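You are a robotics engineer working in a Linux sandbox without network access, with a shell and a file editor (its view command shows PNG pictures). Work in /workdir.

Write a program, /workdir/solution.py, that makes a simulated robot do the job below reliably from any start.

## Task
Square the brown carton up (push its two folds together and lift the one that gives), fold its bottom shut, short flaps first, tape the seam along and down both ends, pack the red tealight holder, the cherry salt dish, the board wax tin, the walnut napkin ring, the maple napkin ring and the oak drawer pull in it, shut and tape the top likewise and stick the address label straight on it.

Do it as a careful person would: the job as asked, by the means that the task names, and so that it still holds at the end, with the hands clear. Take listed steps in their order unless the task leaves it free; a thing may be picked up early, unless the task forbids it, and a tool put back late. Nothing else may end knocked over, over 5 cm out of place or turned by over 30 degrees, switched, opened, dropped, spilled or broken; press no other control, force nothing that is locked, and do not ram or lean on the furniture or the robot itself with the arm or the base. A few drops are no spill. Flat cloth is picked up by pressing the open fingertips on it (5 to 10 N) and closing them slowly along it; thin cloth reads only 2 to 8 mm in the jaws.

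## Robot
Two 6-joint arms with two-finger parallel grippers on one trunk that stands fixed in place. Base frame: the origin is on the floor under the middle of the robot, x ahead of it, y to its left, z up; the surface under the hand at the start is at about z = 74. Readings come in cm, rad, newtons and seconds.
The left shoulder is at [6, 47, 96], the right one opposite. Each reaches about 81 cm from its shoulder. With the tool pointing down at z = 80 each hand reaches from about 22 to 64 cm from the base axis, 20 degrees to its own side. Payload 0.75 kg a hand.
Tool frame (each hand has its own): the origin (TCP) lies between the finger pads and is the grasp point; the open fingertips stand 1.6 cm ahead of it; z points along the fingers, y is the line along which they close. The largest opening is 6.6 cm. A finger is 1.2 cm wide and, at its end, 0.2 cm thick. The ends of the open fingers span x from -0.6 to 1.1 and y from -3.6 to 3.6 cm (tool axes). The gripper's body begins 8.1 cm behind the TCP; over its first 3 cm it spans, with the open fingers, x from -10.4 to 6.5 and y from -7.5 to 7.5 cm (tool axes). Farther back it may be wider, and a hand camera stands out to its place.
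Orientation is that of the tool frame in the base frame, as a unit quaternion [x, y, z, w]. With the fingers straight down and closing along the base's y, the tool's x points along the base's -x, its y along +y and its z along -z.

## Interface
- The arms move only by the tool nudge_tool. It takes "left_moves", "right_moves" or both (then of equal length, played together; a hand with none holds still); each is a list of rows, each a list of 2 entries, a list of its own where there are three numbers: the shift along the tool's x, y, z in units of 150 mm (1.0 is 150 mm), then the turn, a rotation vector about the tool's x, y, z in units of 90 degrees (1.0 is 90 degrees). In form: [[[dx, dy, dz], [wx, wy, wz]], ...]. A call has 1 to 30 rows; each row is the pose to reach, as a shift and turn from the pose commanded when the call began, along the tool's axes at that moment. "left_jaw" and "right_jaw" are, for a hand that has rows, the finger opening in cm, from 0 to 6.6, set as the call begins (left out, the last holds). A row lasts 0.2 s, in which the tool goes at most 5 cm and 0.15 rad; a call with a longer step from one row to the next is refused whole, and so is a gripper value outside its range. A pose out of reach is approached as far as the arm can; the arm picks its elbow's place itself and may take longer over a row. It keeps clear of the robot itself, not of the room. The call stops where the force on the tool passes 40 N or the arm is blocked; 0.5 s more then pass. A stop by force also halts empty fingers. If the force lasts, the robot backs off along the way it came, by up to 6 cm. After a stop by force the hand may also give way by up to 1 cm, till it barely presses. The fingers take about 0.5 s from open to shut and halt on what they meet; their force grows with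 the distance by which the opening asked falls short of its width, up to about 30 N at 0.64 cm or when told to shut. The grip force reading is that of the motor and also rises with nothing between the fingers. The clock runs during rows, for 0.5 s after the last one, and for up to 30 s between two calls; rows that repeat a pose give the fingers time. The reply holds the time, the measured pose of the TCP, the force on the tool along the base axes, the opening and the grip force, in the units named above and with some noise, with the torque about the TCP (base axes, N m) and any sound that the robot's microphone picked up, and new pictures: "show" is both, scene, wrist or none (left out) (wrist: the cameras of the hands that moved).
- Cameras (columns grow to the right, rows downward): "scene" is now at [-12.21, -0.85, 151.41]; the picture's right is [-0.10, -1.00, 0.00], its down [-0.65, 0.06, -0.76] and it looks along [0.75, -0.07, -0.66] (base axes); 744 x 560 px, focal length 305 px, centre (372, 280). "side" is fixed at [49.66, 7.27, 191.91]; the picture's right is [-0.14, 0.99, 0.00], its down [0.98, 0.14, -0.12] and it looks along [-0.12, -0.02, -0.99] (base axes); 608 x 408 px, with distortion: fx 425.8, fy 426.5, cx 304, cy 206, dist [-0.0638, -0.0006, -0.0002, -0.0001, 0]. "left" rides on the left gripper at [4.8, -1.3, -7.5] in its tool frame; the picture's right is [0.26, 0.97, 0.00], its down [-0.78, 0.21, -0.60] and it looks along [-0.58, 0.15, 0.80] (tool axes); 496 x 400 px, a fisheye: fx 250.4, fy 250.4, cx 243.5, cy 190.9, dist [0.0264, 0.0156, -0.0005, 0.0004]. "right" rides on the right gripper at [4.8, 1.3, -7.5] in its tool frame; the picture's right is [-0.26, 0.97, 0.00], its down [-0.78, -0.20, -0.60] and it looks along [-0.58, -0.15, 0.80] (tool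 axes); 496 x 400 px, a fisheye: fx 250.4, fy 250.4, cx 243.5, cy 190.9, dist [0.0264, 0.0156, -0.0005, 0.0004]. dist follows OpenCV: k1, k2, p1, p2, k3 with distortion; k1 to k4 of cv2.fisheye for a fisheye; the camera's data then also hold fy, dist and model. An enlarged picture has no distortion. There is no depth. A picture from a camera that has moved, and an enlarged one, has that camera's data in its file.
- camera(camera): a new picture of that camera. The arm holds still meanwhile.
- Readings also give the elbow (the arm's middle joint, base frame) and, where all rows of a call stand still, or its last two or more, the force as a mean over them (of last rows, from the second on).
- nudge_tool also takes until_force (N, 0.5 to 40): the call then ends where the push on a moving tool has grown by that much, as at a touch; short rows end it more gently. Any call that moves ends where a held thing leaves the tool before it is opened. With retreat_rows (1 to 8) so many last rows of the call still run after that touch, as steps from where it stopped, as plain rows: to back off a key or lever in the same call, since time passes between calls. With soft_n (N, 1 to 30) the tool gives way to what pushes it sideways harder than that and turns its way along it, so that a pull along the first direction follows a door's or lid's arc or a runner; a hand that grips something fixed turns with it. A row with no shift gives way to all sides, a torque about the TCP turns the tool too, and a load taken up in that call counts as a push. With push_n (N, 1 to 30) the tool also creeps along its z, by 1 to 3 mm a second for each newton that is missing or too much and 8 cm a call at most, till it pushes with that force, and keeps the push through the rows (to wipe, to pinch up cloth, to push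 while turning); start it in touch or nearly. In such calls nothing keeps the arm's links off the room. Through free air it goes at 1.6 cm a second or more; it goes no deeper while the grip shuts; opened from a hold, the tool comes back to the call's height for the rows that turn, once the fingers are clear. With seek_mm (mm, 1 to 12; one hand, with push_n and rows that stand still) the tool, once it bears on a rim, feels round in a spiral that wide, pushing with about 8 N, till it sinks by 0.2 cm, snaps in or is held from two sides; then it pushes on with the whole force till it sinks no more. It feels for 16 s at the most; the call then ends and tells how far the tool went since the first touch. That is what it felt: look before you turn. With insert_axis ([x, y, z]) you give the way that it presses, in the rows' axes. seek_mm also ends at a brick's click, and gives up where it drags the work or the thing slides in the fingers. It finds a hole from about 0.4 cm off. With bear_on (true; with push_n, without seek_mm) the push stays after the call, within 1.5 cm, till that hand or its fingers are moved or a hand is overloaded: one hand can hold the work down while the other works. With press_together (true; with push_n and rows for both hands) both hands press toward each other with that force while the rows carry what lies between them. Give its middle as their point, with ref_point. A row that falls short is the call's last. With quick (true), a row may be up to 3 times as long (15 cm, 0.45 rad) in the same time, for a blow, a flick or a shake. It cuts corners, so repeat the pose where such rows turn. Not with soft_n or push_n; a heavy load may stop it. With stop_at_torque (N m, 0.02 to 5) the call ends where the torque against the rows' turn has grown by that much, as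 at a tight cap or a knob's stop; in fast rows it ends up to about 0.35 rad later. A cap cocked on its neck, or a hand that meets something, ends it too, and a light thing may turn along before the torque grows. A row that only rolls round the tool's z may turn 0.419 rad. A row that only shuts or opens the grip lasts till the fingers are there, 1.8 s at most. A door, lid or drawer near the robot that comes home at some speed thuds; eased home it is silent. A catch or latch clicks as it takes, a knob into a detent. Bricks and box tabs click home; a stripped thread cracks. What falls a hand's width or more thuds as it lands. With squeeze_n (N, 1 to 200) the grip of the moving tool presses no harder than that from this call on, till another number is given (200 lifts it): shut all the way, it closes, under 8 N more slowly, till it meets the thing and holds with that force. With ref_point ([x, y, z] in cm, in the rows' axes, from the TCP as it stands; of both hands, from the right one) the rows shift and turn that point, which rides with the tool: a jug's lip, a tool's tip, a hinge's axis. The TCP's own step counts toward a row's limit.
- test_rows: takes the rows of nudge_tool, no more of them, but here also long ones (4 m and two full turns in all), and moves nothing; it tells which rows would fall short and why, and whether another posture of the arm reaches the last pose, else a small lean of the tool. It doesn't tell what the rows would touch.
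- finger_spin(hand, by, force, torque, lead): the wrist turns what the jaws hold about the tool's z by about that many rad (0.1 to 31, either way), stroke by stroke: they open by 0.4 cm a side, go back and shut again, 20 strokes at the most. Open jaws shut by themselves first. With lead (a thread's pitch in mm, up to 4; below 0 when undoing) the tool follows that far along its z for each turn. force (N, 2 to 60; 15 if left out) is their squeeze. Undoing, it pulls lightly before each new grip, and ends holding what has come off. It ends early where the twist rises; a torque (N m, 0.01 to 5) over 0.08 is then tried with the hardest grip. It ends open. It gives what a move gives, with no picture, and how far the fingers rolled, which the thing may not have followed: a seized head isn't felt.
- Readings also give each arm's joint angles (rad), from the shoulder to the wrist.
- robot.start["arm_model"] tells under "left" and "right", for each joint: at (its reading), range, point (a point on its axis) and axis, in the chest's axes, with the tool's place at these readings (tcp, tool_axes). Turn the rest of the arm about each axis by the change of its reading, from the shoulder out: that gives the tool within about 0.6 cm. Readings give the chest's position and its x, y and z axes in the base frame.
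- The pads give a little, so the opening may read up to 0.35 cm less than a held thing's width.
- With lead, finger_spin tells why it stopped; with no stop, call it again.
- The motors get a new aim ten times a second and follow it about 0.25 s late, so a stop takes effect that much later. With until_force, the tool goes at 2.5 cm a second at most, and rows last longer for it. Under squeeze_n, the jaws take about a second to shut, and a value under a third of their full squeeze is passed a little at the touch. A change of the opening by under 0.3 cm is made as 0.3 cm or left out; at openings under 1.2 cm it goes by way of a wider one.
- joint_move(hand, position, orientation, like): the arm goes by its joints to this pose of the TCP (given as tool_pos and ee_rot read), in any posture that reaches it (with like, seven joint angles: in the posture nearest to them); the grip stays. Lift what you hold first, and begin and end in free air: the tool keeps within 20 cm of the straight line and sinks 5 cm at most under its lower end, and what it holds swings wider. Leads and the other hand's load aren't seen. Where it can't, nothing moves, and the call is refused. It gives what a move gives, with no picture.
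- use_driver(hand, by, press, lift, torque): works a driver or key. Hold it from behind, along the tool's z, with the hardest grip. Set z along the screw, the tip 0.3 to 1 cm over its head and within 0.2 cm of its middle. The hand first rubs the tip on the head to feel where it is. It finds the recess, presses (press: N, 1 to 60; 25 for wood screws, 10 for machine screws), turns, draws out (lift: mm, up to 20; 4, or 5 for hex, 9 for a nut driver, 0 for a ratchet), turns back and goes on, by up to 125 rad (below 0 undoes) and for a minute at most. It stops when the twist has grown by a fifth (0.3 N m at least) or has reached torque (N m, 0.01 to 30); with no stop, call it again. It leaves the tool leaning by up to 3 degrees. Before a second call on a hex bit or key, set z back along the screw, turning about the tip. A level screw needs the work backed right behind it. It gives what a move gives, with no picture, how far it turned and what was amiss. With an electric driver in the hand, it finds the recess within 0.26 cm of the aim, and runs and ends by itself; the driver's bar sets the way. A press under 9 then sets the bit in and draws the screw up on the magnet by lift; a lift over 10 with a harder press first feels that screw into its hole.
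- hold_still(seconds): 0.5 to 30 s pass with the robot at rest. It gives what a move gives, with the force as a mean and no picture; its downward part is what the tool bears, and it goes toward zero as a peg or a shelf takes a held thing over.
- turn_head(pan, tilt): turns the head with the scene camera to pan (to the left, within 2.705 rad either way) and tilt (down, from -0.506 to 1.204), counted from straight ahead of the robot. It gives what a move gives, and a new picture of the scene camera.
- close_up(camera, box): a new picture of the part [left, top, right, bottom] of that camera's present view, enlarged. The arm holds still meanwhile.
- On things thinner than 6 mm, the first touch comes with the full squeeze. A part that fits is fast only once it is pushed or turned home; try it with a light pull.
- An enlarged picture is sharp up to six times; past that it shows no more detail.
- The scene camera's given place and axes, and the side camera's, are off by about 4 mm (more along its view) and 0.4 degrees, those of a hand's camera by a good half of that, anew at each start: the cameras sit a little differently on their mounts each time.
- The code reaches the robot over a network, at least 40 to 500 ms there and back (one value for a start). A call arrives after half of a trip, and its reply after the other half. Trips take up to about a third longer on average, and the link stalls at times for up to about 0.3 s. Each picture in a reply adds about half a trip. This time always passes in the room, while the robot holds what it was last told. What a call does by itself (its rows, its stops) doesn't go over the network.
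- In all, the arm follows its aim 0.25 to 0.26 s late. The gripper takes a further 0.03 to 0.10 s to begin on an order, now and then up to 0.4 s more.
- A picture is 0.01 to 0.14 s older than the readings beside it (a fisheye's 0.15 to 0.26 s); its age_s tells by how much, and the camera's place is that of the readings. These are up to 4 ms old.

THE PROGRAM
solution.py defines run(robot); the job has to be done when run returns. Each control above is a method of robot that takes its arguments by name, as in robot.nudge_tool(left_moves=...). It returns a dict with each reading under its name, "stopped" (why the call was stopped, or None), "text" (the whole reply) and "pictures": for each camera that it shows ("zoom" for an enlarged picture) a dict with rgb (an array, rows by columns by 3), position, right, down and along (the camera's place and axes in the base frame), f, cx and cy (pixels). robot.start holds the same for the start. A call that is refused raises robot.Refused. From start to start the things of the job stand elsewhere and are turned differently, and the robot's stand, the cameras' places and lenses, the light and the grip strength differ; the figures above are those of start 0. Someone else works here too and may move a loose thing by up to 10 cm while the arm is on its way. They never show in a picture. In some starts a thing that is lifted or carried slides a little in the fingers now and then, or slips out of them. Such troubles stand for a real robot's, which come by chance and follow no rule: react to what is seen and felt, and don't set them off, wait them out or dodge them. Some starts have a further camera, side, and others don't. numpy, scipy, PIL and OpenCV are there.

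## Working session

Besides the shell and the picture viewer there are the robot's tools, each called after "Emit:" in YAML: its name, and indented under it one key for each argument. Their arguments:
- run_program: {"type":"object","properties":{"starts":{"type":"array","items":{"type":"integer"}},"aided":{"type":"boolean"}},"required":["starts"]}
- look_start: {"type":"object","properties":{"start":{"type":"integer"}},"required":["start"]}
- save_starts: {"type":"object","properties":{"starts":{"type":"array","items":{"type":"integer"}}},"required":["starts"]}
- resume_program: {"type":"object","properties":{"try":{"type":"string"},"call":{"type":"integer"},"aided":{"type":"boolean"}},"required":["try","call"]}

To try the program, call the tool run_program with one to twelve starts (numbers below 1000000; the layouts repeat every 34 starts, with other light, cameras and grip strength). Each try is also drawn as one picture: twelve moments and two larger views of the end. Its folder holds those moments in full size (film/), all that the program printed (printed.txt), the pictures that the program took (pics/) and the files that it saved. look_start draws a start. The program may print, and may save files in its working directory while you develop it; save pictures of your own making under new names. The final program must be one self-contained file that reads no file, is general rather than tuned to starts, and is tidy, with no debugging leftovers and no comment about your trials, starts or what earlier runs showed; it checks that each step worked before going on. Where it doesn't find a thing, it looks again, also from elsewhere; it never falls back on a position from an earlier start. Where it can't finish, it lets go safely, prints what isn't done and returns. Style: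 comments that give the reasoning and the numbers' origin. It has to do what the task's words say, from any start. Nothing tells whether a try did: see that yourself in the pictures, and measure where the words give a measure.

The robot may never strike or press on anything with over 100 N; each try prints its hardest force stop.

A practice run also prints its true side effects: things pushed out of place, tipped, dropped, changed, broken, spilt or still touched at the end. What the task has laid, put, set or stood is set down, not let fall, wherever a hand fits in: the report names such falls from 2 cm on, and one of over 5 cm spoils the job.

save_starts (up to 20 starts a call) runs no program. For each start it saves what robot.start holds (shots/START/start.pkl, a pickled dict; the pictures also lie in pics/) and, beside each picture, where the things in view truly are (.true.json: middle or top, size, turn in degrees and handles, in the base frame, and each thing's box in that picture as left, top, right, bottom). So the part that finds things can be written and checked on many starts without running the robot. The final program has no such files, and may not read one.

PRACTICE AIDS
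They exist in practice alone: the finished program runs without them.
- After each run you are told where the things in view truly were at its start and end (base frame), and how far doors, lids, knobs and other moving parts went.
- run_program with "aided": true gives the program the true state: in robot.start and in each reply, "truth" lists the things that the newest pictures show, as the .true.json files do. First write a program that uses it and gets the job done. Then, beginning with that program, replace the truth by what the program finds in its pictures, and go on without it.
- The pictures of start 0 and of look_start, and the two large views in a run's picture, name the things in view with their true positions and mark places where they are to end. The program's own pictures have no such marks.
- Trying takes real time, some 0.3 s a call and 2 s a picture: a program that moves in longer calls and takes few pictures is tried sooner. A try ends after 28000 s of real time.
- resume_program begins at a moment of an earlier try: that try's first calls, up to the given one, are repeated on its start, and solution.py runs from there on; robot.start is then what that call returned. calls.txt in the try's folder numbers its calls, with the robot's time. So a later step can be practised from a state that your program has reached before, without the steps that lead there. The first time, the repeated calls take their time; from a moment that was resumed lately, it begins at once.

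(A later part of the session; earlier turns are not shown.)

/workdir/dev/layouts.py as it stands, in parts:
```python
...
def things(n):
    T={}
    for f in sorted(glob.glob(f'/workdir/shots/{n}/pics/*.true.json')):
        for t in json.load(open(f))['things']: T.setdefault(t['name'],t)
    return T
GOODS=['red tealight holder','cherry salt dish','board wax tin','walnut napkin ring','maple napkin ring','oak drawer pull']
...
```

```bash
cd /workdir/dev; for f in lib2.py lib3.py e5.py e7.py e13.py e17.py e18.py mk.sh mock.py util.py L; do echo "=== $f"; cat $f; done
```

```text
=== lib2.py
def upbox(b):
    b.shot(None)
    c=b.seen['brown carton']; a=rad(c['yaw']); e=V(np.cos(a),np.sin(a),0)
    w=V(*b.seen['brown carton back wall']['centre']); m=(V(*c['centre'])+w)/2
    if e[0]<0: e=-e
    return V(m[0],m[1],m[2]+5.2),e,np.cross(Z,e)
def lean(x,tx,y,ty):
    """tool down, leaning (wrist) by tx toward x and ty toward y; tool x along x"""
    return frame_zx(-(Z+np.tan(rad(tx))*x+np.tan(rad(ty))*y),x)
T_B='lB rB bB fB bw'
def short_flaps(b,c,e,n,T=T_B):
    # inward, height, lean right, lean left
    path=[(-2.5,6.3,-10,15),(1.5,6.3,-3,15),(4.5,5.2,8,16),(6.2,3,13,18),(5.8,0,14,18),(4.5,-2,8,10),(2.5,-3.2,2,2),(1.2,-3.6,0,0)]
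    def S(sg,i,h,lr,ll):
        R=lean(sg*-n,15,sg*e,lr if sg>0 else ll)
        return tip(c+sg*(e*(11-i)+2.5*n)+Z*(h-0.4),R)
    def both(P,**kw): b.move(left=[S(-1,*p) for p in P],right=[S(1,*p) for p in P],**kw)
    L0,R0=S(-1,*path[0]),S(1,*path[0])
    b.jmove('left',L0[0]+8*Z+8*n,L0[1]); b.jmove('right',V(38,-27,108),R0[1])
    b.move(left=(L0[0]+5*Z,L0[1]),right=(R0[0]-10*n+1*Z,R0[1]),left_jaw=0,right_jaw=0)
    both(path[:1]); b.st('pre',tr=T)
    for p in path[1:]:
        both([p],step=1); b.st(f'{p}',tr=T)
    b.take(b.rb.hold_still(seconds=4)); b.st('held',tr=T)
    both([(3,-1,3,5),(3,5,3,10),(3,9,-8,15)],step=1.5); b.st('free',tr=T)
    b.move(left=(b.cmd['left'][0]+5*Z+3*n,None),right=(b.cmd['right'][0]+3*Z-8*n,None))
    b.move(left=(V(26,22,110),None),right=(V(36,-27,108),None))
def long_flaps(b,c,e,n,T=T_B):
    RR=lean(n,-30,e,0); RL=lean(-n,-30,e,-10)
    path=[(-2.8,6.6),(2,6.6),(5,5.2),(6.5,2.5),(6.3,-0.3)]
    def S(sg,R,i,h): return tip(c+sg*n*(8.2-i)+Z*h,R)
    def both(P,**kw): return b.move(left=[S(1,RL,*p) for p in P],right=[S(-1,RR,*p) for p in P],**kw)
    b.jmove('left',V(34,22,106),RL); b.jmove('right',V(34,-22,108),RR)
    both(path[:1],left_jaw=0,right_jaw=0); b.st('pre',tr=T)
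    for p in path[1:]:
        r=both([p],step=1); b.st(f'{p}',tr=T)
        if r['stopped']: raise SystemExit
    b.take(b.rb.hold_still(seconds=5))
    both([(5,4),(3,8)],step=1.5); b.st('back',tr=T)
    b.move(left=(b.cmd['left'][0]+5*Z,None),right=(V(34,-22,108),None)); b.st('free',tr=T)
def hold(b,c,e,n,at=-7,T=T_B):
    RH=frame(-Z+0.35*e,n)
    b.jmove('left',tip(c+at*e+14*Z,RH)[0],RH)
    b.move(left=tip(c+at*e+8*Z,RH),left_jaw=6.6); b.st('above','l',tr=T)
    b.move(left=tip(c+at*e+0.0*Z,RH),step=1); b.st('hold','l',tr=T)
=== lib3.py
# gun frame: origin roller centre, axes a (handle->head), d (belly), w (plate side)
th=np.linspace(0,2*np.pi,24,endpoint=False)
GUN_HULL=np.vstack([np.c_[1.22*np.cos(th),1.22*np.sin(th),0*th+w] for w in (-2.5,2.6)]+[np.c_[-11.4+5.25*np.cos(th),-5.9+5.25*np.sin(th),0*th+w] for w in (-2.4,2.4)]+[[(0.3,0.6,2.9),(0.3,-0.6,2.9),(-17.5,-1.5,2.9),(-17.5,-8,2.9),(-10,-8,2.9),(-29,-3.4,1.7)]])
def gun_true(b):
    g=b.seen['red tape gun']; C=V(*g['centre']); H=V(*g['handles'][0]); u=unit(C-H)
    w=np.cross(u,b.pose('right')[1][:,1]); w=unit(w)
    a=rot(w,rad(10.25))@u; d=np.cross(w,a)
    return C+14*a+5.1*d,np.column_stack([a,d,w])
def recal(b,tag='',use=True):
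    p,R=b.pose('right'); r,G=gun_true(b); T=R.T@(r-p); Gt=R.T@G
    log(f'  {tag} TCP in gun frame',-Gt.T@T,'slant %.0f'%deg(np.arcsin(Gt[2,0])),'yaw %.0f'%deg(np.arcsin(Gt[1,0])),'w',b.r['right_gripper_width'],'M',b.r['right_moment'])
    if use and np.linalg.norm(T-b.T)<12: b.T=T; b.Gt=Gt
def gtool(b,c,G):
    R=G@b.Gt.T; return (c-R@b.T,R)
def gframe(p,e):
    p=rad(p); a=e*np.cos(p)-Z*np.sin(p); d=-e*np.sin(p)-Z*np.cos(p); return np.column_stack([a,d,np.cross(a,d)])
def gp(b,c,p,e): return gtool(b,c,gframe(p,e))
def grab_gun(b,be=30,ahead=3.8,z=76.3):
    g=b.seen['red tape gun']; ya=rad(g['yaw']); a=V(np.cos(ya),np.sin(ya),0); d=np.cross(a,Z)
    H=V(*g['handles'][0]); be=rad(be); Rg=frame(a*np.sin(be)-Z*np.cos(be),d)
    P=H+ahead*a; P[2]=z
    b.jmove('right',P+26*Z,Rg)
    b.move(right=[(P+8*Z,Rg)],right_jaw=5)
    b.move(right=[(P,Rg)],step=2); b.shot(None)
    b.jaw('right',0,n=6); b.st('gripped','r')
    if b.r['right_gripper_width']<1.5: raise SystemExit
    p0,R0=b.pose('right'); G0=np.column_stack([a,d,-Z]); r0=V(*g['centre'])+14*a+5.1*d
    b.Gt=R0.T@G0; b.T=R0.T@(r0-p0); recal(b,'grip',False)
    b.load['right']=[(-0.42*9.81*Z,b.T+b.Gt@V(-12.5,-5,0.5))]
    G1=gframe(65,a); w=rotvec(G1@G0.T); way=[]
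    for t in np.linspace(0,1,11)[1:]:
        G=Rot.from_rotvec(w*t).as_matrix()@G0; c=r0.copy(); c[2]=74-(GUN_HULL@G[2]).min()+np.interp(t,[0,0.2,0.5,1],[0,0.6,0.8,8]); way.append(gtool(b,c,G))
    b.gun_way=[(p0,R0)]+way
    for k in (2,5,10):
        b.move(right=way[{2:0,5:2,10:5}[k]:k],step=1.5,turn=0.07); recal(b,f'up {k}',k==10)
    return c
def gst(b,tag,hands='lr'):
    r,G=gun_true(b); a=G[:,0]; cc,e2,n2=upb(b); r=r-cc; p,R=b.pose('right'); v=p+R@b.T-cc
    b.st(f'{tag} rigid {v@e2:.1f},{v[2]:.1f} roller {r@e2:.1f},{r@n2:.1f},{r[2]:.1f} p {deg(np.arctan2(-a[2],a@e2)):.0f} lean {deg(np.arcsin(a@n2)):.0f}',hands,tr='bB fB')
def upb(b):
    c=b.seen['brown carton']; a=rad(c['yaw']); e=V(np.cos(a),np.sin(a),0)
    if e[0]<0: e=-e
    n=np.cross(Z,e)
    return V(*c['centre'])+8.2*n+5.2*Z,e,n
def hold2(b,c,e,n,at=-6.5):
    t=rad(40); RH=frame(-Z*np.cos(t)+e*np.sin(t),n)
    b.jmove('left',tip(c+at*e+14*Z+6*n,RH)[0],RH)
    b.move(left=tip(c+at*e+8*Z,RH),left_jaw=6.6); b.st('above','l',tr='bB fB')
    b.move(left=tip(c+at*e+0.0*Z,RH),step=1); b.st('hold','l',tr='bB fB')
    return RH
def put_gun(b):
    way=b.gun_way[::-1]
    b.move(right=way[0],step=2)
    b.move(right=way,step=1.5,turn=0.07); b.load['right']=[]
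    b.jaw('right',5,n=4); p,R=b.cmd['right']; b.move(right=[(p+10*Z,R),(p+28*Z,R)]); b.st('gun back','r')
=== e5.py
def square(b):
    lw=lambda: b.seen['brown carton left wall']['now']
    for hc in (0.2,0.0,0.35,0.1):
        A,B,C,u,v=flat(b)
        def RLf(t): return frame_zx(-Z*np.cos(t)+u*np.sin(t),-u)
        def RRf(t): return frame_zx(-Z*np.cos(t)-u*np.sin(t),u)
        RL=RLf(rad(31)); RR=RRf(rad(38))
        b.move(left=[tip(A-2*u+6*Z,RL),tip(A-2*u+2*Z,RL)],right=[tip(C+2*u+6*Z,RR),tip(C+2*u+2*Z,RR)],left_jaw=0,right_jaw=0); b.st()
        z0={}
        for h in SIDE:
            b.rel(h,-4*Z,until_force=8); b.st('down',h[0]); z0[h]=b.pose(h)[0][2]
        pl=tip(A-2*u,RL)[0]; pr=tip(C+2*u,RR)[0]; pl[2]=z0['left']+0.05; pr[2]=z0['right']+hc
        b.move(left=(pl,None),right=(pr,None))
        b.move(left=(pl+2.4*u,None),right=(pr-2.4*u,None),step=0.5); b.st('touch',tr='lw')
        cl=b.pose('left')[0]+RL@V(-0.5,0,1.6); cr=b.pose('right')[0]+RR@V(-0.5,0,1.6)
        dl=3.3*u-0.1*Z-1.2*v; dr=-3.9*u+0.7*Z-2.0*v
        b.move(left=tip(cl+dl,RL,x=-0.5),right=tip(cr+dr,RR,x=-0.5),step=0.5); b.st('  sq',tr='lw')
        dr=dr+2.3*Z-0.6*u
        b.move(right=tip(cr+dr+2.0*Z,RR,x=-0.5),step=0.5); b.st('  up',tr='lw')
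        if lw()>4: break
        b.move(left=(pl+1*u+0.3*Z,None),right=(pr-1*u+0.5*Z,None),step=1)
    Bh=cr-16*u-0.56*Z
    def arc(th): return Bh+16*(u*np.cos(rad(th))+Z*np.sin(rad(th)))
    for ths in [(10,15,20,30),(40,50,60,68),(75,82,88)]:
        L=[];Rr=[]
        for th in ths:
            s=np.interp(th,[7,20,40,70],[1,0.7,0.55,0.4]); sh=np.interp(th,[30,68],[0,14])*u
            L.append(tip(cl+dl*s+sh+np.interp(th,[20,30,50,75],[0,0.2,0.4,2.5])*Z+u*np.interp(th,[50,68,88],[0,0.7,0.2]),RLf(rad(np.interp(th,[45,80],[31,52]))),x=-0.5))
            Rr.append(tip(arc(th)+sh+dr*s*V(1,1,0)+Z*dr[2]*s*np.interp(th,[20,70,88],[1,0.3,0.1]),RRf(rad(np.interp(th,[30,70],[38,20]))),x=-0.5))
        b.move(left=L,right=Rr,step=1); b.st(f'  arc {th}',tr='lw')
    Bh=Bh+14*u
    b.shot('a0','scene',b.box)
    off=b.cmd['right'][0]+b.cmd['right'][1]@V(-0.5,0,1.6)-arc(th)
    b.move(right=tip(arc(92)+off*V(1,1,0),RRf(rad(15)),x=-0.5),step=1,hold=8,push_n=15,bear_on=True); b.st('  push',tr='lw')
    b.move(left=[(b.cmd['left'][0]-4*u+1*Z,None),(b.cmd['left'][0]-24*u+14*Z,DOWN)],step=2); b.st('  left away',tr='lw')
    b.shot('a1','scene',b.box)
    if lw()<60: return
    for ths in [(95,100,105,110),(115,120,125,130),(135,140,145)]:
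        b.move(right=[tip(arc(th)+off*V(1,1,0)*np.interp(th,[92,130],[1,0]),RRf(rad(15)),x=-0.5) for th in ths],step=0.7,push_n=12,bear_on=True); b.st(f'  arc {ths[-1]}',tr='lw')
        b.shot(f'a{ths[-1]}','scene',b.box)
    for ths in [(140,130,120,110),(100,90)]:
        b.move(right=[tip(arc(th)+1.5*Z,RRf(rad(15)),x=-0.5) for th in ths],step=1); b.st(f'  back {ths[-1]}',tr='lw')
    return u,v
def run(robot):
    b=Bot(robot)
    A,B,C,u,v=flat(b)
    b.box=boxat(robot.start['pictures']['scene'],B+8*Z+6*u,32)
    square(b)
    b.rel('right',3*u+5*Z,step=0.5); b.st('rel',tr='lw')
    b.take(b.rb.hold_still(seconds=20)); b.st('rel',tr='lw')
    b.shot('s','scene',b.box)
=== e7.py
def box(b):
    c=b.seen['brown carton']; a=rad(c['yaw']); u=V(np.cos(a),np.sin(a),0); v=np.cross(Z,u)
    return V(*c['centre']),u,v
def run(robot):
    b=Bot(robot)
    sc=b.shot(None); c,u,v=box(b); bx=boxat(sc,V(36,2,88),30)
    b.move(right=(V(32,-27,105),None),left=(V(30,30,108),None))
    be=rad(30); t=rad(12)
    zt=(v*np.cos(be)+u*np.sin(be)); R0=frame(zt,Z); 
    cands=[]
    for s in (1,-1):
        R=rot(np.cross(Z,v),t)@frame(zt,s*Z); cands.append(R); 
    G=c+16.3*Z-10.3*v
    W=V(37,-3,74); psi=rad(-25); e=V(np.cos(psi),np.sin(psi),0)
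    M0=np.column_stack([u,v,Z]); M1=np.column_stack([e,-Z,np.cross(e,-Z)]); T=M1@M0.T
    G1=W+8.15*M1[:,2]+(13.05+10.3)*Z
    if 0: log([q for q in ik('left',G,R)],[q for q in ik('left',G1,T@rot(np.cross(Z,v),-t)@R)],R[:,0])
    R=cands[0]; R1=T@rot(np.cross(Z,v),-t)@R
    b.jaw('left',5,n=1)
    b.jmove('left',V(28,25,108),R); b.move(left=[(G-7*R[:,2]+12*Z,R),(G-7*R[:,2]+2*Z,R)]); b.st('pre','l',tr='bB bw')
    b.move(left=(G-7*R[:,2],R)); b.shot('t0','left')
    b.move(left=(G+0.3*Z,R),step=2); b.st('in','l',tr='bB bw')
    b.jaw('left',0,n=5); b.st('grip','l',tr='bB bw')
    b.shot('t1','scene',bx)
    b.move(left=(G+16*Z,R),step=1.5); b.st('lift','l',tr='bB bw')
    b.shot('t2','scene',bx)
    b.move(left=[(G1+10*Z,R1),(G1+4*Z,R1)],step=2,turn=0.1); b.st('turned','l',tr='bB bw')
    b.shot('t3','scene',bx)
    b.move(left=(G1-0.2*Z,R1),step=0.7); b.st('down','l',tr='all')
    b.jaw('left',4); b.st('open','l',tr='all')
    b.move(left=(G1-6*R1[:,2],R1))
    b.move(left=(G1-6*R1[:,2]+V(-5,20,2),R1))
    b.shot('t4','scene',bx); b.st('end','l',tr='all')
=== e13.py
def run(robot):
    b=Bot(robot)
    p,R=b.pose('left')
    b.move(left=[(p-3*R[:,2]+6*Z,R),(p-3*R[:,2]+7*Z+V(-6,14,0),R)],right=(V(36,-27,108),None))
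    c,e,n=upbox(b); bx=boxat(b.sc,c,20); log(c,e)
    short_flaps(b,c,e,n); b.shot('s1','scene',bx)
    c,e,n=upbox(b); b.st('short done',tr=T_B)
    long_flaps(b,c,e,n); b.shot('s2','scene',bx)
    c,e,n=upbox(b)
    hold(b,c,e,n); b.shot('s3','scene',bx)
=== e17.py
def run(robot):
    cal27(); b=Bot(robot); b.restore(52,18); b.heard=[]; b.quiet=True
    b.shot(None); b.shot(None,'side')
    c,e,n=upb(b); recal(b); RH=b.cmd['left'][1]
    def state():
        r,G=gun_true(b); a=G[:,0]; r=r-c
        return f'({r@e:.1f},{r@n:.1f},{r[2]:.1f}) p{deg(np.arctan2(-a[2],a@e)):.0f} w{b.r["right_gripper_width"]} yaw{deg(np.arcsin(G[:,2]@e)):.0f} lean{deg(np.arcsin(G[2,2])):.0f} e={b.pose("right")[0]-b.cmd["right"][0]}'
    def go(*P,yaw=0,**kw):
        b.heard=[]; b.move(right=[gtool(b,c+x*e+z*Z,rot(Z,-rad(yaw))@gframe(p,e)) for x,z,p in P],**dict(dict(step=0.7,turn=0.05),**kw)); h=''.join(w[0] for w in b.heard)
        b.st(f'{P[-1]} y{yaw} {h} '+state(),''); return h
    for p,x,yaw in [(105,7.5,5),(105,7.5,-5),(113,7.5,0),(113,7.5,5),(118,6,5)]:
        h=go((12,-6,95),(x,-6,p),yaw=yaw)+go((x,-3.5,p),yaw=yaw)
        if h: break
        go((13.5,-4,90),(13.8,-6,88))
    go((x,0.3,p),yaw=yaw)
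    go((8.5,1.6,102),yaw=yaw/2)
    go((6.5,1.2,90))
    go((4,0.4,78))
    go((2,0,70))
    t=rad(55); hd=-n*np.cos(rad(20))+e*np.sin(rad(20)); RS=frame_zx(-Z*np.cos(t)+hd*np.sin(t),-hd)
    b.move(left=[tip(c-7*e+4*Z,RH),tip(c-11*e+6*Z+6*n,RH)],step=2)
    b.move(left=[tip(c-6*e+6*Z+10*n,RS),tip(c+1*e+3*Z+6*n,RS)],step=2,left_jaw=0); b.move(left=tip(c+1*e-0.8*Z+6*n,RS),step=1)
    go((-5,0,60))
    go((-11,0,45))
    go((-12.5,0,38))
    go((-13.5,0,34))
    go((-13,-0.8,32))
    go((-10.3,-0.8,30))
    go((-10.3,-3,30))
    go((-10.3,-5.5,30))
    go((-14,-5.5,32))
    go((-16,0,60),(-16,6,70),step=2)
    b.move(right=[gp(b,c-17*e-22*n+3*Z,70,e)],step=2); b.shot('g0','scene',boxat(b.sc,c-8*e-5*Z,14)); gst(b,'away')
    b.move(left=[(b.cmd['left'][0]+8*Z,None),(V(36,22,106),DOWN)])
    put_gun(b)
    R=frame_zx(-Z*0.9+n*0.4,e); b.jmove('right',c+19*e-6*n+12*Z,R)
    b.move(right=(c+17*e-3*n+2*Z,R)); b.shot('g4','right'); b.st('look')
=== e18.py
def side_tool(u,tilt,roll,e):
    """pointing along horizontal u, tipped down by tilt; roll 0 = block up"""
    z=u*np.cos(rad(tilt))-Z*np.sin(rad(tilt)); return frame_zx(z,-Z)@rot(Z,rad(roll))
def run(robot):
    cal27(); b=Bot(robot); b.restore(55,69); b.heard=[]; b.quiet=False
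    def hands(m,psi,tl,tr,roll,gap):
        e=V(np.cos(rad(psi)),np.sin(rad(psi)),0); n=np.cross(Z,e)
        return tip(m+n*(8.4+gap),side_tool(-n,tl,roll,e)),tip(m-n*(8.4+gap),side_tool(n,tr,0,e))
    def both(*P,**kw):
        H=[hands(*p) for p in P]; b.move(left=[h[0] for h in H],right=[h[1] for h in H],**kw); b.st(str(P[-1][2:]),tr='bw bT fT')
    S=-180
    b.shot(None)
    for tl,tr,dz,g in [(35,30,-6.8,-1.2),(15,10,-4,-1.2),(15,10,-4,-2.5)]:
        c,e,n=upb(b); psi=float(deg(np.arctan2(e[1],e[0]))); m=c+dz*Z
        both((m,psi,tl,tr,S,2))
        both((m,psi,tl,tr,S,g),step=1)
        for z in (0.6,1.2,2): both((m+z*Z,psi,tl,tr,S,g),step=0.3)
        b.shot(f'g{tl}{g}','scene',boxat(b.sc,c-6*Z,20))
        both((m,psi,tl,tr,S,g),step=0.5)
        both((m,psi,tl,tr,S,2))
=== mk.sh
#!/bin/bash
cd /workdir/dev; cat base.py "$@" > ../solution.py; date
=== mock.py
"""dry run: python3 mock.py RUN TAG  -> runs solution.py kinematically from that record"""
import sys,os,glob,pickle,runpy,copy
sys.path.insert(0,'/workdir/dev')
import util; from base import *
run=glob.glob(f'/workdir/runs/{int(sys.argv[1]):03d}_*')[0]; st=run.split('start')[1]
S=pickle.load(open(f'/workdir/shots/{int(st)%34}/start.pkl','rb'))
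rs=util.recs(run); seen={}
for r in rs:
    seen.update(r['truth'])
    if r['n']>=int(sys.argv[2]): break
class M:
    Refused=RuntimeError
    def __init__(s):
        s.r=dict(r['r']); s.r['truth']=list(seen.values()); s.r['text']=''; s.r['stopped']=None; s.r['pictures']=dict(S['pictures']); s.r['pictures']['zoom']=S['pictures']['scene']; s.start=dict(s.r); s.n=0
    def put(s,h,p,R,like=None):
        qs=[q for q in ik0(h,p,R) if np.all(q>=LO) and np.all(q<=HI)]; q0=q6(like if like is not None else s.r[h+'_joint angles'])
        if qs: s.r[h+'_joint angles']=q7(min(qs,key=lambda a:np.abs(a-q0).sum()))
        s.r[h+'_tool_pos']=list(p); s.r[h+'_ee_rot']=list(Rot.from_matrix(R).as_quat())
    def nudge_tool(s,**k):
        for h in SIDE:
            if h+'_moves' in k:
                p=np.array(s.r[h+'_tool_pos']); R=Rot.from_quat(s.r[h+'_ee_rot']).as_matrix()
                rows=k[h+'_moves']
                if 'until_force' in k: rows=rows[:max(1,len(rows)//2)]
                for d,w in rows: s.put(h,p+R@np.array(d)*15,R@Rot.from_rotvec(np.array(w)*np.pi/2).as_matrix())
        for h in SIDE:
            if h+'_jaw' in k: s.r[h+'_gripper_width']=max(k[h+'_jaw'],2.2)
        o=dict(s.r)
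        if 'until_force' in k: o['stopped']='changed by as much as was asked'
        return o
    def joint_move(s,hand,position,orientation,like=None):
        s.put(hand,np.array(position),Rot.from_quat(orientation).as_matrix(),like); return dict(s.r)
    def __getattr__(s,n): return lambda **k: dict(s.r)
os.makedirs('/tmp/mock',exist_ok=True); os.chdir('/tmp/mock')
for f in glob.glob('*'): os.remove(f)
try: runpy.run_path('/workdir/solution.py')['run'](M()); print('mock ok')
except SystemExit: print('mock ABORT', open('log.txt').read()[-500:])
=== util.py
import sys,glob,json,os
sys.path.insert(0,'/workdir/dev')
from base import *
def load(path):
    path=path.replace('.png','')
    d=json.load(open(path+'.json'))
    for k in ('position','right','down','along','dist'):
        if k in d: d[k]=np.array(d[k],float)
    d['rgb']=np.array(Image.open(path+'.png').convert('RGB')); return d
def montage(files,out='/tmp/m.png',cols=3,w=520):
    ims=[]
    for f in files:
        im=cv2.imread(f) if isinstance(f,str) else np.ascontiguousarray(f[...,::-1])
        h=int(w*0.753); k=min(w/im.shape[1],h/im.shape[0]); im=cv2.resize(im,None,fx=k,fy=k,interpolation=cv2.INTER_AREA if k<1 else cv2.INTER_CUBIC)
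        c=np.zeros((h,w,3),np.uint8); c[:im.shape[0],:im.shape[1]]=im[:h,:w]
        if isinstance(f,str): cv2.putText(c,os.path.basename(f)[:-4],(4,16),0,0.55,(0,255,255),1,cv2.LINE_AA)
        ims.append(c)
    while len(ims)%cols: ims.append(ims[0]*0)
    cv2.imwrite(out,np.vstack([np.hstack(ims[i:i+cols]) for i in range(0,len(ims),cols)]))
def lastrun(): return sorted(glob.glob('/workdir/runs/*'),key=lambda p:int(os.path.basename(p).split('_')[0]))[-1]
if __name__=='__main__':
    a=sys.argv[1:]; cols=int(a[0]); w=int(a[1]); fs=[]
    for p in a[2:]: fs+=sorted(glob.glob(p if p.startswith('/') or p.startswith('runs') else lastrun()+'/'+p))
    montage(fs,cols=cols,w=w); print(len(fs))
def rect(pic,o,a,b,ra,rb,s=36,grid=2,gamma=0.6):
    A,B=np.meshgrid(np.arange(ra[0],ra[1],1/s),np.arange(rb[0],rb[1],1/s))
    uv=project(pic,o+A[...,None]*a+B[...,None]*b).astype(np.float32)
    im=cv2.remap(pic['rgb'],uv[...,0],uv[...,1],cv2.INTER_CUBIC)
    im=np.clip(255*(im/255.)**gamma,0,255).astype(np.uint8)
    if grid:
        for v in range(ra[0],ra[1],grid):
            x=int((v-ra[0])*s); cv2.line(im,(x,0),(x,9999),(0,0,255),1); cv2.putText(im,str(v),(x+2,12),0,0.45,(200,0,0),1)
        for v in range(rb[0],rb[1],grid):
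            y=int((v-rb[0])*s); cv2.line(im,(0,y),(9999,y),(0,0,255),1); cv2.putText(im,str(v),(2,y+12),0,0.45,(200,0,0),1)
    return im

def recs(run=None):
    out=[]
    with open((run or lastrun())+'/rec.pkl','rb') as f:
        while True:
            try: out.append(pickle.load(f))
            except EOFError: return out
def jac(h,q):
    p,R=fk(h,q)[:2]; J=np.zeros((6,6))
    for i in range(6):
        d=np.zeros(6); d[i]=1e-5; p2,R2=fk(h,q+d)[:2]; J[:3,i]=(p2-p)/1e-5; J[3:,i]=rotvec(R2@R.T)/1e-5
    return J
=== L
#!/bin/bash
cd /workdir; d=$(ls -d runs/* | sort -t/ -k2 -n | tail -1); echo $d; date; cat $d/log.txt | cut -c1-${1:-260}; tail -n 12 $d/printed.txt | cut -c1-300
```

```bash
cd /workdir
sed -n '/^def run/,$p' runs/055_start27/solution.py; ls runs/056_start27 runs/056_start27/*/ | head -50; cat runs/056_start27/log.txt
```

```text
def run(robot):
    cal27(); b=Bot(robot); b.restore(54,64); b.heard=[]; b.quiet=False
    b.move(right=(b.cmd['right'][0]+14*Z,None))
    b.shot(None); c,e,n=upb(b); bx=boxat(b.sc,c,30)
    m=c-6.8*Z; log(m,e)
    def hands(m,psi,tl,tr,roll,gap):
        e=V(np.cos(rad(psi)),np.sin(rad(psi)),0); n=np.cross(Z,e)
        return tip(m+n*(8.4+gap),side_tool(-n,tl,roll,e)),tip(m-n*(8.4+gap),side_tool(n,tr,0,e))
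    def both(*P,**kw):
        H=[hands(*p) for p in P]; b.move(left=[h[0] for h in H],right=[h[1] for h in H],**kw); b.st(str(P[-1][1:]),tr='bw')
    psi=float(deg(np.arctan2(e[1],e[0])))
    S=ROLL
    L,R=hands(m+14*Z,psi,35,30,S,5)
    b.jmove('left',*L); b.jmove('right',*R,like=V(1,0,2,0,-0.5,0))
    both((m,psi,35,30,S,3),left_jaw=6.6,right_jaw=0)
    both((m,psi,35,30,S,-1.2),step=1); b.shot('g0','scene',bx)
    m2=V(36,0,95); p2=-25
    both((m+3*Z,psi,35,30,S,-1.2),step=1)
    both((m2,p2,0,20,S,-1.5),step=1,turn=0.06); b.shot('g1','scene',bx)
    both((m2,p2,0,20,S/2,-1.5),turn=0.1); b.shot('g2','scene',bx)
    both((m2,p2,0,20,0,-1.5),turn=0.1); b.shot('g3','scene',bx)
    m3=V(36,0,80.8); p3=-30
    both((m3+3*Z,p3,33,33,0,-1.2),step=1,turn=0.06)
    both((m3-0.3*Z,p3,33,33,0,-1.2),step=0.5); b.shot('g4','scene',bx)
    both((m3,p3,33,33,0,4),step=1)
    both((m3+18*Z,p3,33,33,0,9))
    b.shot('g5','scene',bx); b.st('end',tr='all')
ROLL=-180
runs/056_start27:
calls.txt
film
film.png
g15-1.2.png
g15-2.5.png
g35-1.2.png
log.txt
pics
printed.txt
rec.pkl
solution.py

runs/056_start27/film/:
00_321s.png
01_321s.png
02_331s.png
03_331s.png
04_331s.png
05_331s.png
06_348s.png
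07_348s.png
08_348s.png
09_348s.png
10_359s.png
11_359s.png

runs/056_start27/pics/:
188_scene.json
188_scene.png
194_zoom.json
194_zoom.png
202_zoom.json
202_zoom.png
211_zoom.json
211_zoom.png
[71] (35, 30, -180, 2) | l p=43.0,8.1,86.6 e=0.1,-0.1,0.1 F=-3,2,0 w=6.59 | r p=34.1,-13.7,86.3 e=-0.1,-0.1,0.0 F=-2,-2,1 w=0.0 | C [35.5, -10.2, 87.1] yaw -22 tilt 90 bT=1 bw=90 fT=2
[72] (35, 30, -180, -1.2) | l p=43.5,6.9,86.4 e=1.7,1.6,0.0 F=-0,9,1 w=6.59 | r p=35.7,-11.6,85.7 e=0.4,-1.0,-0.6 F=-5,-11,2 w=0.0 | C [35.9, -9.9, 87.1] yaw -20 tilt 90 bT=1 bw=90 fT=1
[73] (35, 30, -180, -1.2) | l p=43.6,7.1,86.8 e=1.8,1.8,-0.2 F=2,8,-2 w=6.59 | r p=35.7,-11.4,86.4 e=0.3,-0.8,-0.5 F=-3,-8,-3 w=0.0 | C [35.9, -9.7, 87.1] yaw -20 tilt 90 bT=1 bw=90 fT=0
[74] (35, 30, -180, -1.2) | l p=43.5,7.1,87.4 e=1.8,1.8,-0.2 F=2,7,-2 w=6.59 | r p=35.7,-11.4,87.0 e=0.4,-0.8,-0.5 F=-2,-8,-4 w=0.0 | C [35.9, -9.7, 87.1] yaw -20 tilt 90 bT=1 bw=90 fT=0
[75] (35, 30, -180, -1.2) | l p=43.5,7.1,88.2 e=1.8,1.8,-0.3 F=2,8,-3 w=6.59 | r p=35.7,-11.4,87.8 e=0.3,-0.8,-0.5 F=-3,-8,-3 w=0.0 | C [35.9, -9.7, 87.1] yaw -20 tilt 90 bT=1 bw=90 fT=0
[77] (35, 30, -180, -1.2) | l p=43.8,7.2,86.4 e=2.0,1.9,-0.0 F=4,6,2 w=6.59 | r p=35.6,-11.2,85.9 e=0.3,-0.7,-0.4 F=-2,-7,2 w=0.0 | C [35.9, -9.6, 87.1] yaw -20 tilt 90 bT=1 bw=90 fT=0
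[78] (35, 30, -180, 2) | l p=43.0,8.2,86.5 e=0.0,-0.0,0.1 F=6,-3,-2 w=6.59 | r p=34.2,-13.5,86.6 e=0.1,0.0,0.3 F=3,1,-2 w=0.0 | C [35.7, -10.2, 87.1] yaw -21 tilt 90 bT=1 bw=90 fT=0
[79] (15, 10, -180, 2) | l p=43.0,8.6,88.9 e=0.0,-0.0,0.2 F=1,-0,1 w=6.59 | r p=34.4,-13.8,88.7 e=0.1,-0.0,0.1 F=1,1,1 w=0.0 | C [35.7, -10.2, 87.1] yaw -21 tilt 90 bT=1 bw=90 fT=0
[80] (15, 10, -180, -1.2) | l p=43.4,7.2,89.0 e=1.7,1.6,0.2 F=-3,13,4 w=6.59 | r p=36.1,-11.6,88.6 e=0.6,-0.9,-0.0 F=-6,-12,5 w=0.0 | C [36.8, -10.1, 87.1] yaw -21 tilt 90 bT=1 bw=90 fT=-0
[81] (15, 10, -180, -1.2) | l p=43.4,7.2,89.2 e=1.6,1.6,-0.1 F=4,6,-3 w=6.59 | r p=36.0,-11.6,88.7 e=0.5,-0.8,-0.4 F=-0,-6,-6 w=0.0 | C [36.7, -10.0, 87.3] yaw -21 tilt 90 bT=1 bw=90 fT=-1
[82] (15, 10, -180, -1.2) | l p=43.3,7.2,89.9 e=1.6,1.6,0.0 F=5,5,-3 w=6.59 | r p=36.1,-11.6,89.4 e=0.6,-0.8,-0.4 F=0,-6,-5 w=0.0 | C [36.8, -10.0, 87.9] yaw -20 tilt 90 bT=1 bw=90 fT=-1
[83] (15, 10, -180, -1.2) | l p=43.3,7.3,90.6 e=1.5,1.6,-0.1 F=6,3,-3 w=6.59 | r p=36.2,-11.6,90.2 e=0.7,-0.8,-0.4 F=1,-4,-4 w=0.0 | C [36.9, -10.0, 88.7] yaw -20 tilt 90 bT=1 bw=90 fT=-1
[85] (15, 10, -180, -1.2) | l p=43.3,7.2,89.0 e=1.6,1.5,0.3 F=-5,12,4 w=6.59 | r p=36.3,-11.7,88.6 e=0.8,-1.0,-0.0 F=-4,-11,4 w=0.0 | C [36.9, -10.1, 87.1] yaw -20 tilt 90 bT=1 bw=90 fT=-1
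[86] (15, 10, -180, 2) | l p=42.9,8.6,88.8 e=0.0,0.0,0.0 F=4,-3,-3 w=6.59 | r p=34.4,-13.7,88.9 e=0.0,0.0,0.4 F=1,2,-2 w=0.0 | C [36.7, -10.2, 87.1] yaw -20 tilt 90 bT=1 bw=90 fT=-1
[87] (15, 10, -180, 2) | l p=43.6,8.6,88.9 e=-0.0,-0.1,0.2 F=-5,2,1 w=6.59 | r p=35.3,-13.9,88.4 e=-0.1,-0.2,-0.2 F=-2,-1,2 w=0.0 | C [36.7, -10.2, 87.1] yaw -20 tilt 90 bT=1 bw=90 fT=-1
[88] (15, 10, -180, -2.5) | l p=45.2,7.7,88.9 e=3.2,3.2,0.2 F=-2,21,6 w=6.59 | r p=38.6,-11.4,88.5 e=1.7,-1.8,-0.1 F=-8,-21,8 w=0.0 | C [39.3, -9.8, 87.1] yaw -19 tilt 90 bT=1 bw=90 fT=-1
[89] (15, 10, -180, -2.5) | l p=45.3,7.7,89.4 e=3.2,3.2,0.1 F=4,11,-2 w=6.59 | r p=38.6,-11.3,88.6 e=1.6,-1.8,-0.6 F=2,-11,-5 w=0.0 | C [39.3, -9.8, 87.2] yaw -19 tilt 89 bT=1 bw=90 fT=-1
[90] (15, 10, -180, -2.5) | l p=45.1,7.7,89.7 e=3.0,3.2,-0.2 F=6,11,-2 w=6.59 | r p=38.6,-11.4,89.2 e=1.7,-1.8,-0.6 F=1,-11,-5 w=0.0 | C [39.3, -9.8, 87.7] yaw -18 tilt 89 bT=1 bw=90 fT=-1
[91] (15, 10, -180, -2.5) | l p=45.0,7.7,90.5 e=3.0,3.2,-0.2 F=6,11,-2 w=6.59 | r p=38.6,-11.4,90.0 e=1.7,-1.9,-0.6 F=1,-11,-6 w=0.0 | C [39.3, -9.9, 88.5] yaw -18 tilt 90 bT=1 bw=90 fT=-1
[93] (15, 10, -180, -2.5) | l p=45.2,7.6,88.9 e=3.1,3.1,0.2 F=-3,20,6 w=6.59 | r p=38.7,-11.5,88.5 e=1.8,-2.0,-0.1 F=-7,-19,6 w=0.0 | C [39.4, -10.0, 87.1] yaw -18 tilt 90 bT=1 bw=90 fT=-0
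[94] (15, 10, -180, 2) | l p=43.6,8.8,88.8 e=-0.0,0.1,0.0 F=5,-2,-3 w=6.59 | r p=35.4,-13.7,88.8 e=0.0,0.1,0.2 F=2,2,-3 w=0.0 | C [37.4, -10.3, 87.1] yaw -19 tilt 90 bT=1 bw=90 fT=-0
```

```bash
cd /workdir; cat dev/layouts.py; python3 dev/layouts.py 2>&1 | tail -3; cat shots/27/pics/*scene.true.json | head -c 2500
```

```text
import json,glob,numpy as np
def things(n):
    T={}
    for f in sorted(glob.glob(f'/workdir/shots/{n}/pics/*.true.json')):
        for t in json.load(open(f))['things']: T.setdefault(t['name'],t)
    return T
GOODS=['red tealight holder','cherry salt dish','board wax tin','walnut napkin ring','maple napkin ring','oak drawer pull']
if __name__=='__main__':
  for n in range(34):
    T=things(n); f=lambda k:(f"{T[k]['centre'][0]:.0f},{T[k]['centre'][1]:.0f}@{T[k]['yaw']:.0f}" if k in T else '-')
    g=np.array([T[k]['centre'] for k in GOODS if k in T])
    print(n,'C',f('brown carton'),'gun',f('red tape gun'),'lab',f('address label'),'board',f('order board'),'goods x %.0f-%.0f y %.0f-%.0f'%(g[:,0].min(),g[:,0].max(),g[:,1].min(),g[:,1].max()) if len(g) else '',len(g))
31 C 42,7@-85 gun - lab 48,-50@-69 board 42,35@109 goods x 32-52 y 28-42 6
32 C 46,12@-99 gun - lab 48,-43@-89 board 47,38@-84 goods x 38-56 y 33-44 6
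33 C 47,6@-90 gun - lab 55,-46@-90 board - goods x 50-70 y 30-45 6
{"time_s": 0.0, "things": [{"name": "brown carton", "centre": [37.0, 18.4, 74.2], "size": [22.0, 10.1, 0.4], "yaw": -89.0, "tilt": 0, "foot_top_z": [74.0, 74.3]}, {"name": "red tealight holder", "centre": [51.9, 47.2, 76.9], "size": [5.2, 5.2, 3.4], "yaw": -100.0, "tilt": 0, "foot_top_z": [75.2, 78.6], "box": [236, 257, 260, 277]}, {"name": "brown carton inside", "top": [32.6, 18.3, 82.3], "size": [20.8, 14.8], "yaw": -89.0}, {"name": "cherry salt dish", "centre": [33.2, 41.6, 76.7], "size": [5.6, 5.6, 3.0], "yaw": -100.0, "tilt": 0, "foot_top_z": [75.2, 78.2], "box": [235, 303, 257, 323]}, {"name": "board wax tin", "centre": [50.4, 38.6, 76.3], "size": [5.5, 5.5, 2.3], "yaw": -100.0, "tilt": 0, "foot_top_z": [75.2, 77.5], "box": [264, 264, 281, 280]}, {"name": "walnut napkin ring", "centre": [34.8, 50.3, 76.7], "size": [4.7, 4.7, 3.0], "yaw": -100.0, "tilt": 0, "foot_top_z": [75.2, 78.2], "box": [211, 299, 230, 316]}, {"name": "maple napkin ring", "centre": [41.8, 40.1, 76.7], "size": [4.7, 4.7, 3.0], "yaw": -100.0, "tilt": 0, "foot_top_z": [75.2, 78.2], "box": [252, 283, 269, 300]}, {"name": "oak drawer pull", "centre": [43.4, 48.7, 76.9], "size": [4.2, 4.2, 3.5], "yaw": -100.0, "tilt": 0, "foot_top_z": [75.2, 78.7], "box": [227, 279, 242, 293]}, {"name": "address label", "centre": [49.7, -41.0, 81.5], "size": [7.0, 10.0, 0.0], "yaw": -90.0, "tilt": 0, "foot_top_z": [81.4, 81.6]}, {"name": "brown carton back bottom flap", "centre": [28.3, 2.2, 75.1], "handles": [[25.1, -1.4, 75.1]], "moves": "turns", "axis": [0.02, -1.0, 0.0], "pivot": [32.3, 2.3, 75.1], "now": 0.0, "shut_open": [90.0, 0.0], "box": [337, 325, 414, 352]}, {"name": "brown carton back wall", "centre": [37.4, 2.4, 75.1], "moves": "turns", "axis":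 [-1.0, -0.02, 0.0], "pivot": [37.7, -8.6, 74.9], "now": 178.0, "shut_open": [90.0, 0.0], "box": [339, 297, 414, 328]}, {"name": "brown carton back top flap", "centre": [46.5, 2.6, 75.1], "handles": [[49.8, 2.7, 75.1]], "moves": "turns", "axis": [-0.02, 1.0, 0.0], "pivot": [42.5, 2.6, 75.1], "now": 0.0, "shut_open": [90.0, 0.0], "box": [344, 278, 411, 299]}, {"name": "brown carton front bottom flap", "centre": [27.9, 18.2, 74.2], "handles": [[24.6, 21.7, 74.2]], "moves": "turns", "axis": [-0.02, 1.0, 0.0], "pivot": [32.0, 18.3, 74.2], "now": 0.0, "shut_open": [90.0, 0.0], "box": [282, 326, 357, 352]}, {"name": "brown carton left bottom flap", "centre": [28.2, 21.2, 74.8], "handles": [[25.1, 18.6, 74.9]], "moves": "turns", "axis": [0.02, -1.0, 0.03], 
```

```bash
cd /workdir; python3 dev/layouts.py | cut -c1-120; cat > dev/plotlay.py <<'E'
import sys; sys.path.insert(0,'/workdir/dev')
from layouts import *
import cv2
S=7
im=np.full((100*S,160*S,3),255,np.uint8)
def P(x,y): return (int((80-y)*S),int((100-x)*S))
for v in range(0,100,10): cv2.line(im,P(v,80),P(v,-80),(225,225,225)); cv2.putText(im,str(v),P(v,79),0,.4,(0,0,0))
for v in range(-80,80,10): cv2.line(im,P(0,v),P(100,v),(225,225,225)); cv2.putText(im,str(v),P(1,v),0,.4,(0,0,0))
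def rect(t,col):
    a=np.radians(t['yaw']); u=np.array([np.cos(a),np.sin(a)]); v=np.array([-u[1],u[0]]); c=np.array(t['centre'][:2]); s=t['size']
    cv2.polylines(im,[np.array([P(*(c+i*u*s[0]/2+j*v*s[1]/2)) for i,j in((1,1),(1,-1),(-1,-1),(-1,1))])],True,col,1,cv2.LINE_AA)
names=set()
for n in range(34):
    T=things(n); names|=set(T)
    for k in GOODS:
        if k in T: cv2.circle(im,P(*T[k]['centre'][:2]),int(2.6*S),(0,150,0),1,cv2.LINE_AA)
    for k,col in(('red tape gun',(0,0,255)),('address label',(255,0,0)),('order board',(150,200,200))):
        if k in T: rect(T[k],col)
    cv2.circle(im,P(*T['brown carton']['centre'][:2]),3,(0,80,160),-1)
cv2.imwrite('/tmp/m.png',im); print([n for n in names if 'carton' not in n])
E
python3 dev/plotlay.py
```

```text
0 C 40,11@-98 gun - lab 55,-46@-88 board - goods x 48-67 y 31-49 6
1 C 46,8@-90 gun - lab 51,-46@-92 board 59,36@-138 goods x 50-68 y 27-46 6
2 C 48,7@-99 gun - lab 56,-48@-126 board 46,34@-88 goods x 37-55 y 29-39 6
3 C 33,5@-77 gun - lab 46,-47@-115 board 41,36@-5 goods x 36-46 y 27-45 6
4 C - gun - lab 50,-41@-90 board 42,42@107 goods x 32-52 y 36-49 6
5 C 42,10@-74 gun - lab 52,-45@-105 board 55,35@86 goods x 46-64 y 30-40 6
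6 C - gun - lab 49,-48@-87 board 35,40@10 goods x 29-41 y 31-50 6
7 C - gun - lab 47,-46@-95 board 55,34@170 goods x 49-61 y 25-44 6
8 C 49,10@-88 gun 48,-24@2 lab 60,-42@-100 board - goods x 38-57 y 30-49 6
9 C 43,9@-101 gun - lab 58,-47@-80 board - goods x 49-68 y 34-46 6
10 C - gun - lab 45,-48@-124 board - goods x 43-60 y 25-44 6
11 C 47,6@-89 gun - lab 43,-50@-58 board 54,35@123 goods x 44-64 y 27-44 6
12 C 47,-4@-90 gun - lab 55,-56@-90 board 54,30@-114 goods x 44-63 y 22-37 6
13 C 37,8@-88 gun - lab 48,-51@-61 board - goods x 35-53 y 28-46 6
14 C 42,11@-90 gun - lab 50,-41@-90 board - goods x 35-55 y 33-47 6
15 C 41,-4@-71 gun - lab 50,-61@-73 board 49,26@92 goods x 40-58 y 22-31 6
16 C 40,9@-97 gun - lab 45,-48@-125 board - goods x 52-64 y 28-47 6
17 C 43,11@-79 gun - lab 42,-42@-108 board 48,41@-37 goods x 40-57 y 31-50 6
18 C 42,1@-90 gun - lab 50,-51@-90 board 55,29@-91 goods x 47-64 y 25-34 6
19 C 47,0@-106 gun - lab 48,-56@-80 board 55,34@-178 goods x 50-60 y 25-43 6
20 C 45,-8@-101 gun - lab 51,-58@-119 board - goods x 44-63 y 21-35 6
21 C 38,-5@-64 gun - lab 43,-56@-94 board 56,23@-108 goods x 47-66 y 16-30 6
22 C 47,8@-91 gun - lab 66,-50@-79 board 56,40@-79 goods x 47-66 y 34-46 6
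23 C 38,-1@-1 gun - lab 56,-54@-101 board 45,33@-120 goods x 35-54 y 25-41 6
24 C 36,13@-107 gun - lab 42,-43@-79 board - goods x 30-48 y 35-54 6
25 C - gun - lab 49,-51@-74 board 53,35@166 goods x 47-60 y 25-44 6
26 C 47,4@-84 gun - lab 56,-48@-76 board 59,33@100 goods x 50-69 y 27-39 6
27 C 37,18@-89 gun - lab 50,-41@-90 board - goods x 33-52 y 39-50 6
28 C 49,-6@-75 gun - lab 53,-62@-58 board - goods x 51-60 y 16-34 6
29 C 42,-6@-94 gun - lab 55,-59@-98 board - goods x 46-56 y 12-30 6
30 C 48,3@-97 gun - lab 64,-50@-99 board 58,35@-152 goods x 50-66 y 25-44 6
31 C 42,7@-85 gun - lab 48,-50@-69 board 42,35@109 goods x 32-52 y 28-42 6
32 C 46,12@-99 gun - lab 48,-43@-89 board 47,38@-84 goods x 38-56 y 33-44 6
33 C 47,6@-90 gun - lab 55,-46@-90 board - goods x 50-70 y 30-45 6Traceback (most recent call last):
  File "/workdir/dev/plotlay.py", line 19, in <module>
    cv2.circle(im,P(*T['brown carton']['centre'][:2]),3,(0,80,160),-1)
                     ~^^^^^^^^^^^^^^^^
KeyError: 'brown carton'
```

View /tmp/m.png

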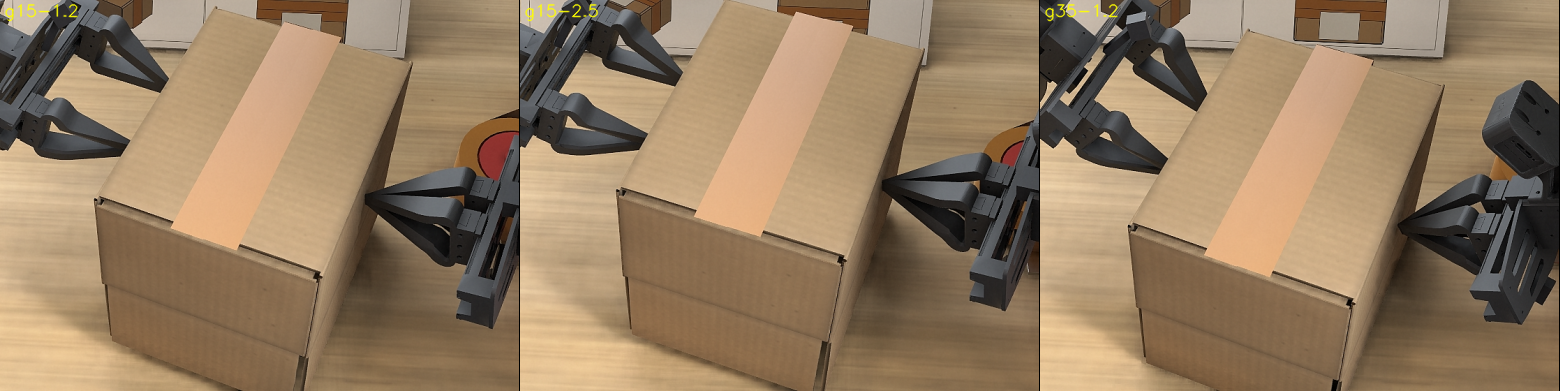

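```bash
cd /workdir; sed -i "s/^    cv2.circle(im,P(\*T\['brown carton'\]/    if 'brown carton' in T: cv2.circle(im,P(*T['brown carton']/" dev/plotlay.py; python3 dev/plotlay.py
```

```text
['board wax tin', 'cherry salt dish', 'maple napkin ring', 'red tape gun', 'red tealight holder', 'address label', 'order board', 'oak drawer pull', 'walnut napkin ring']
```

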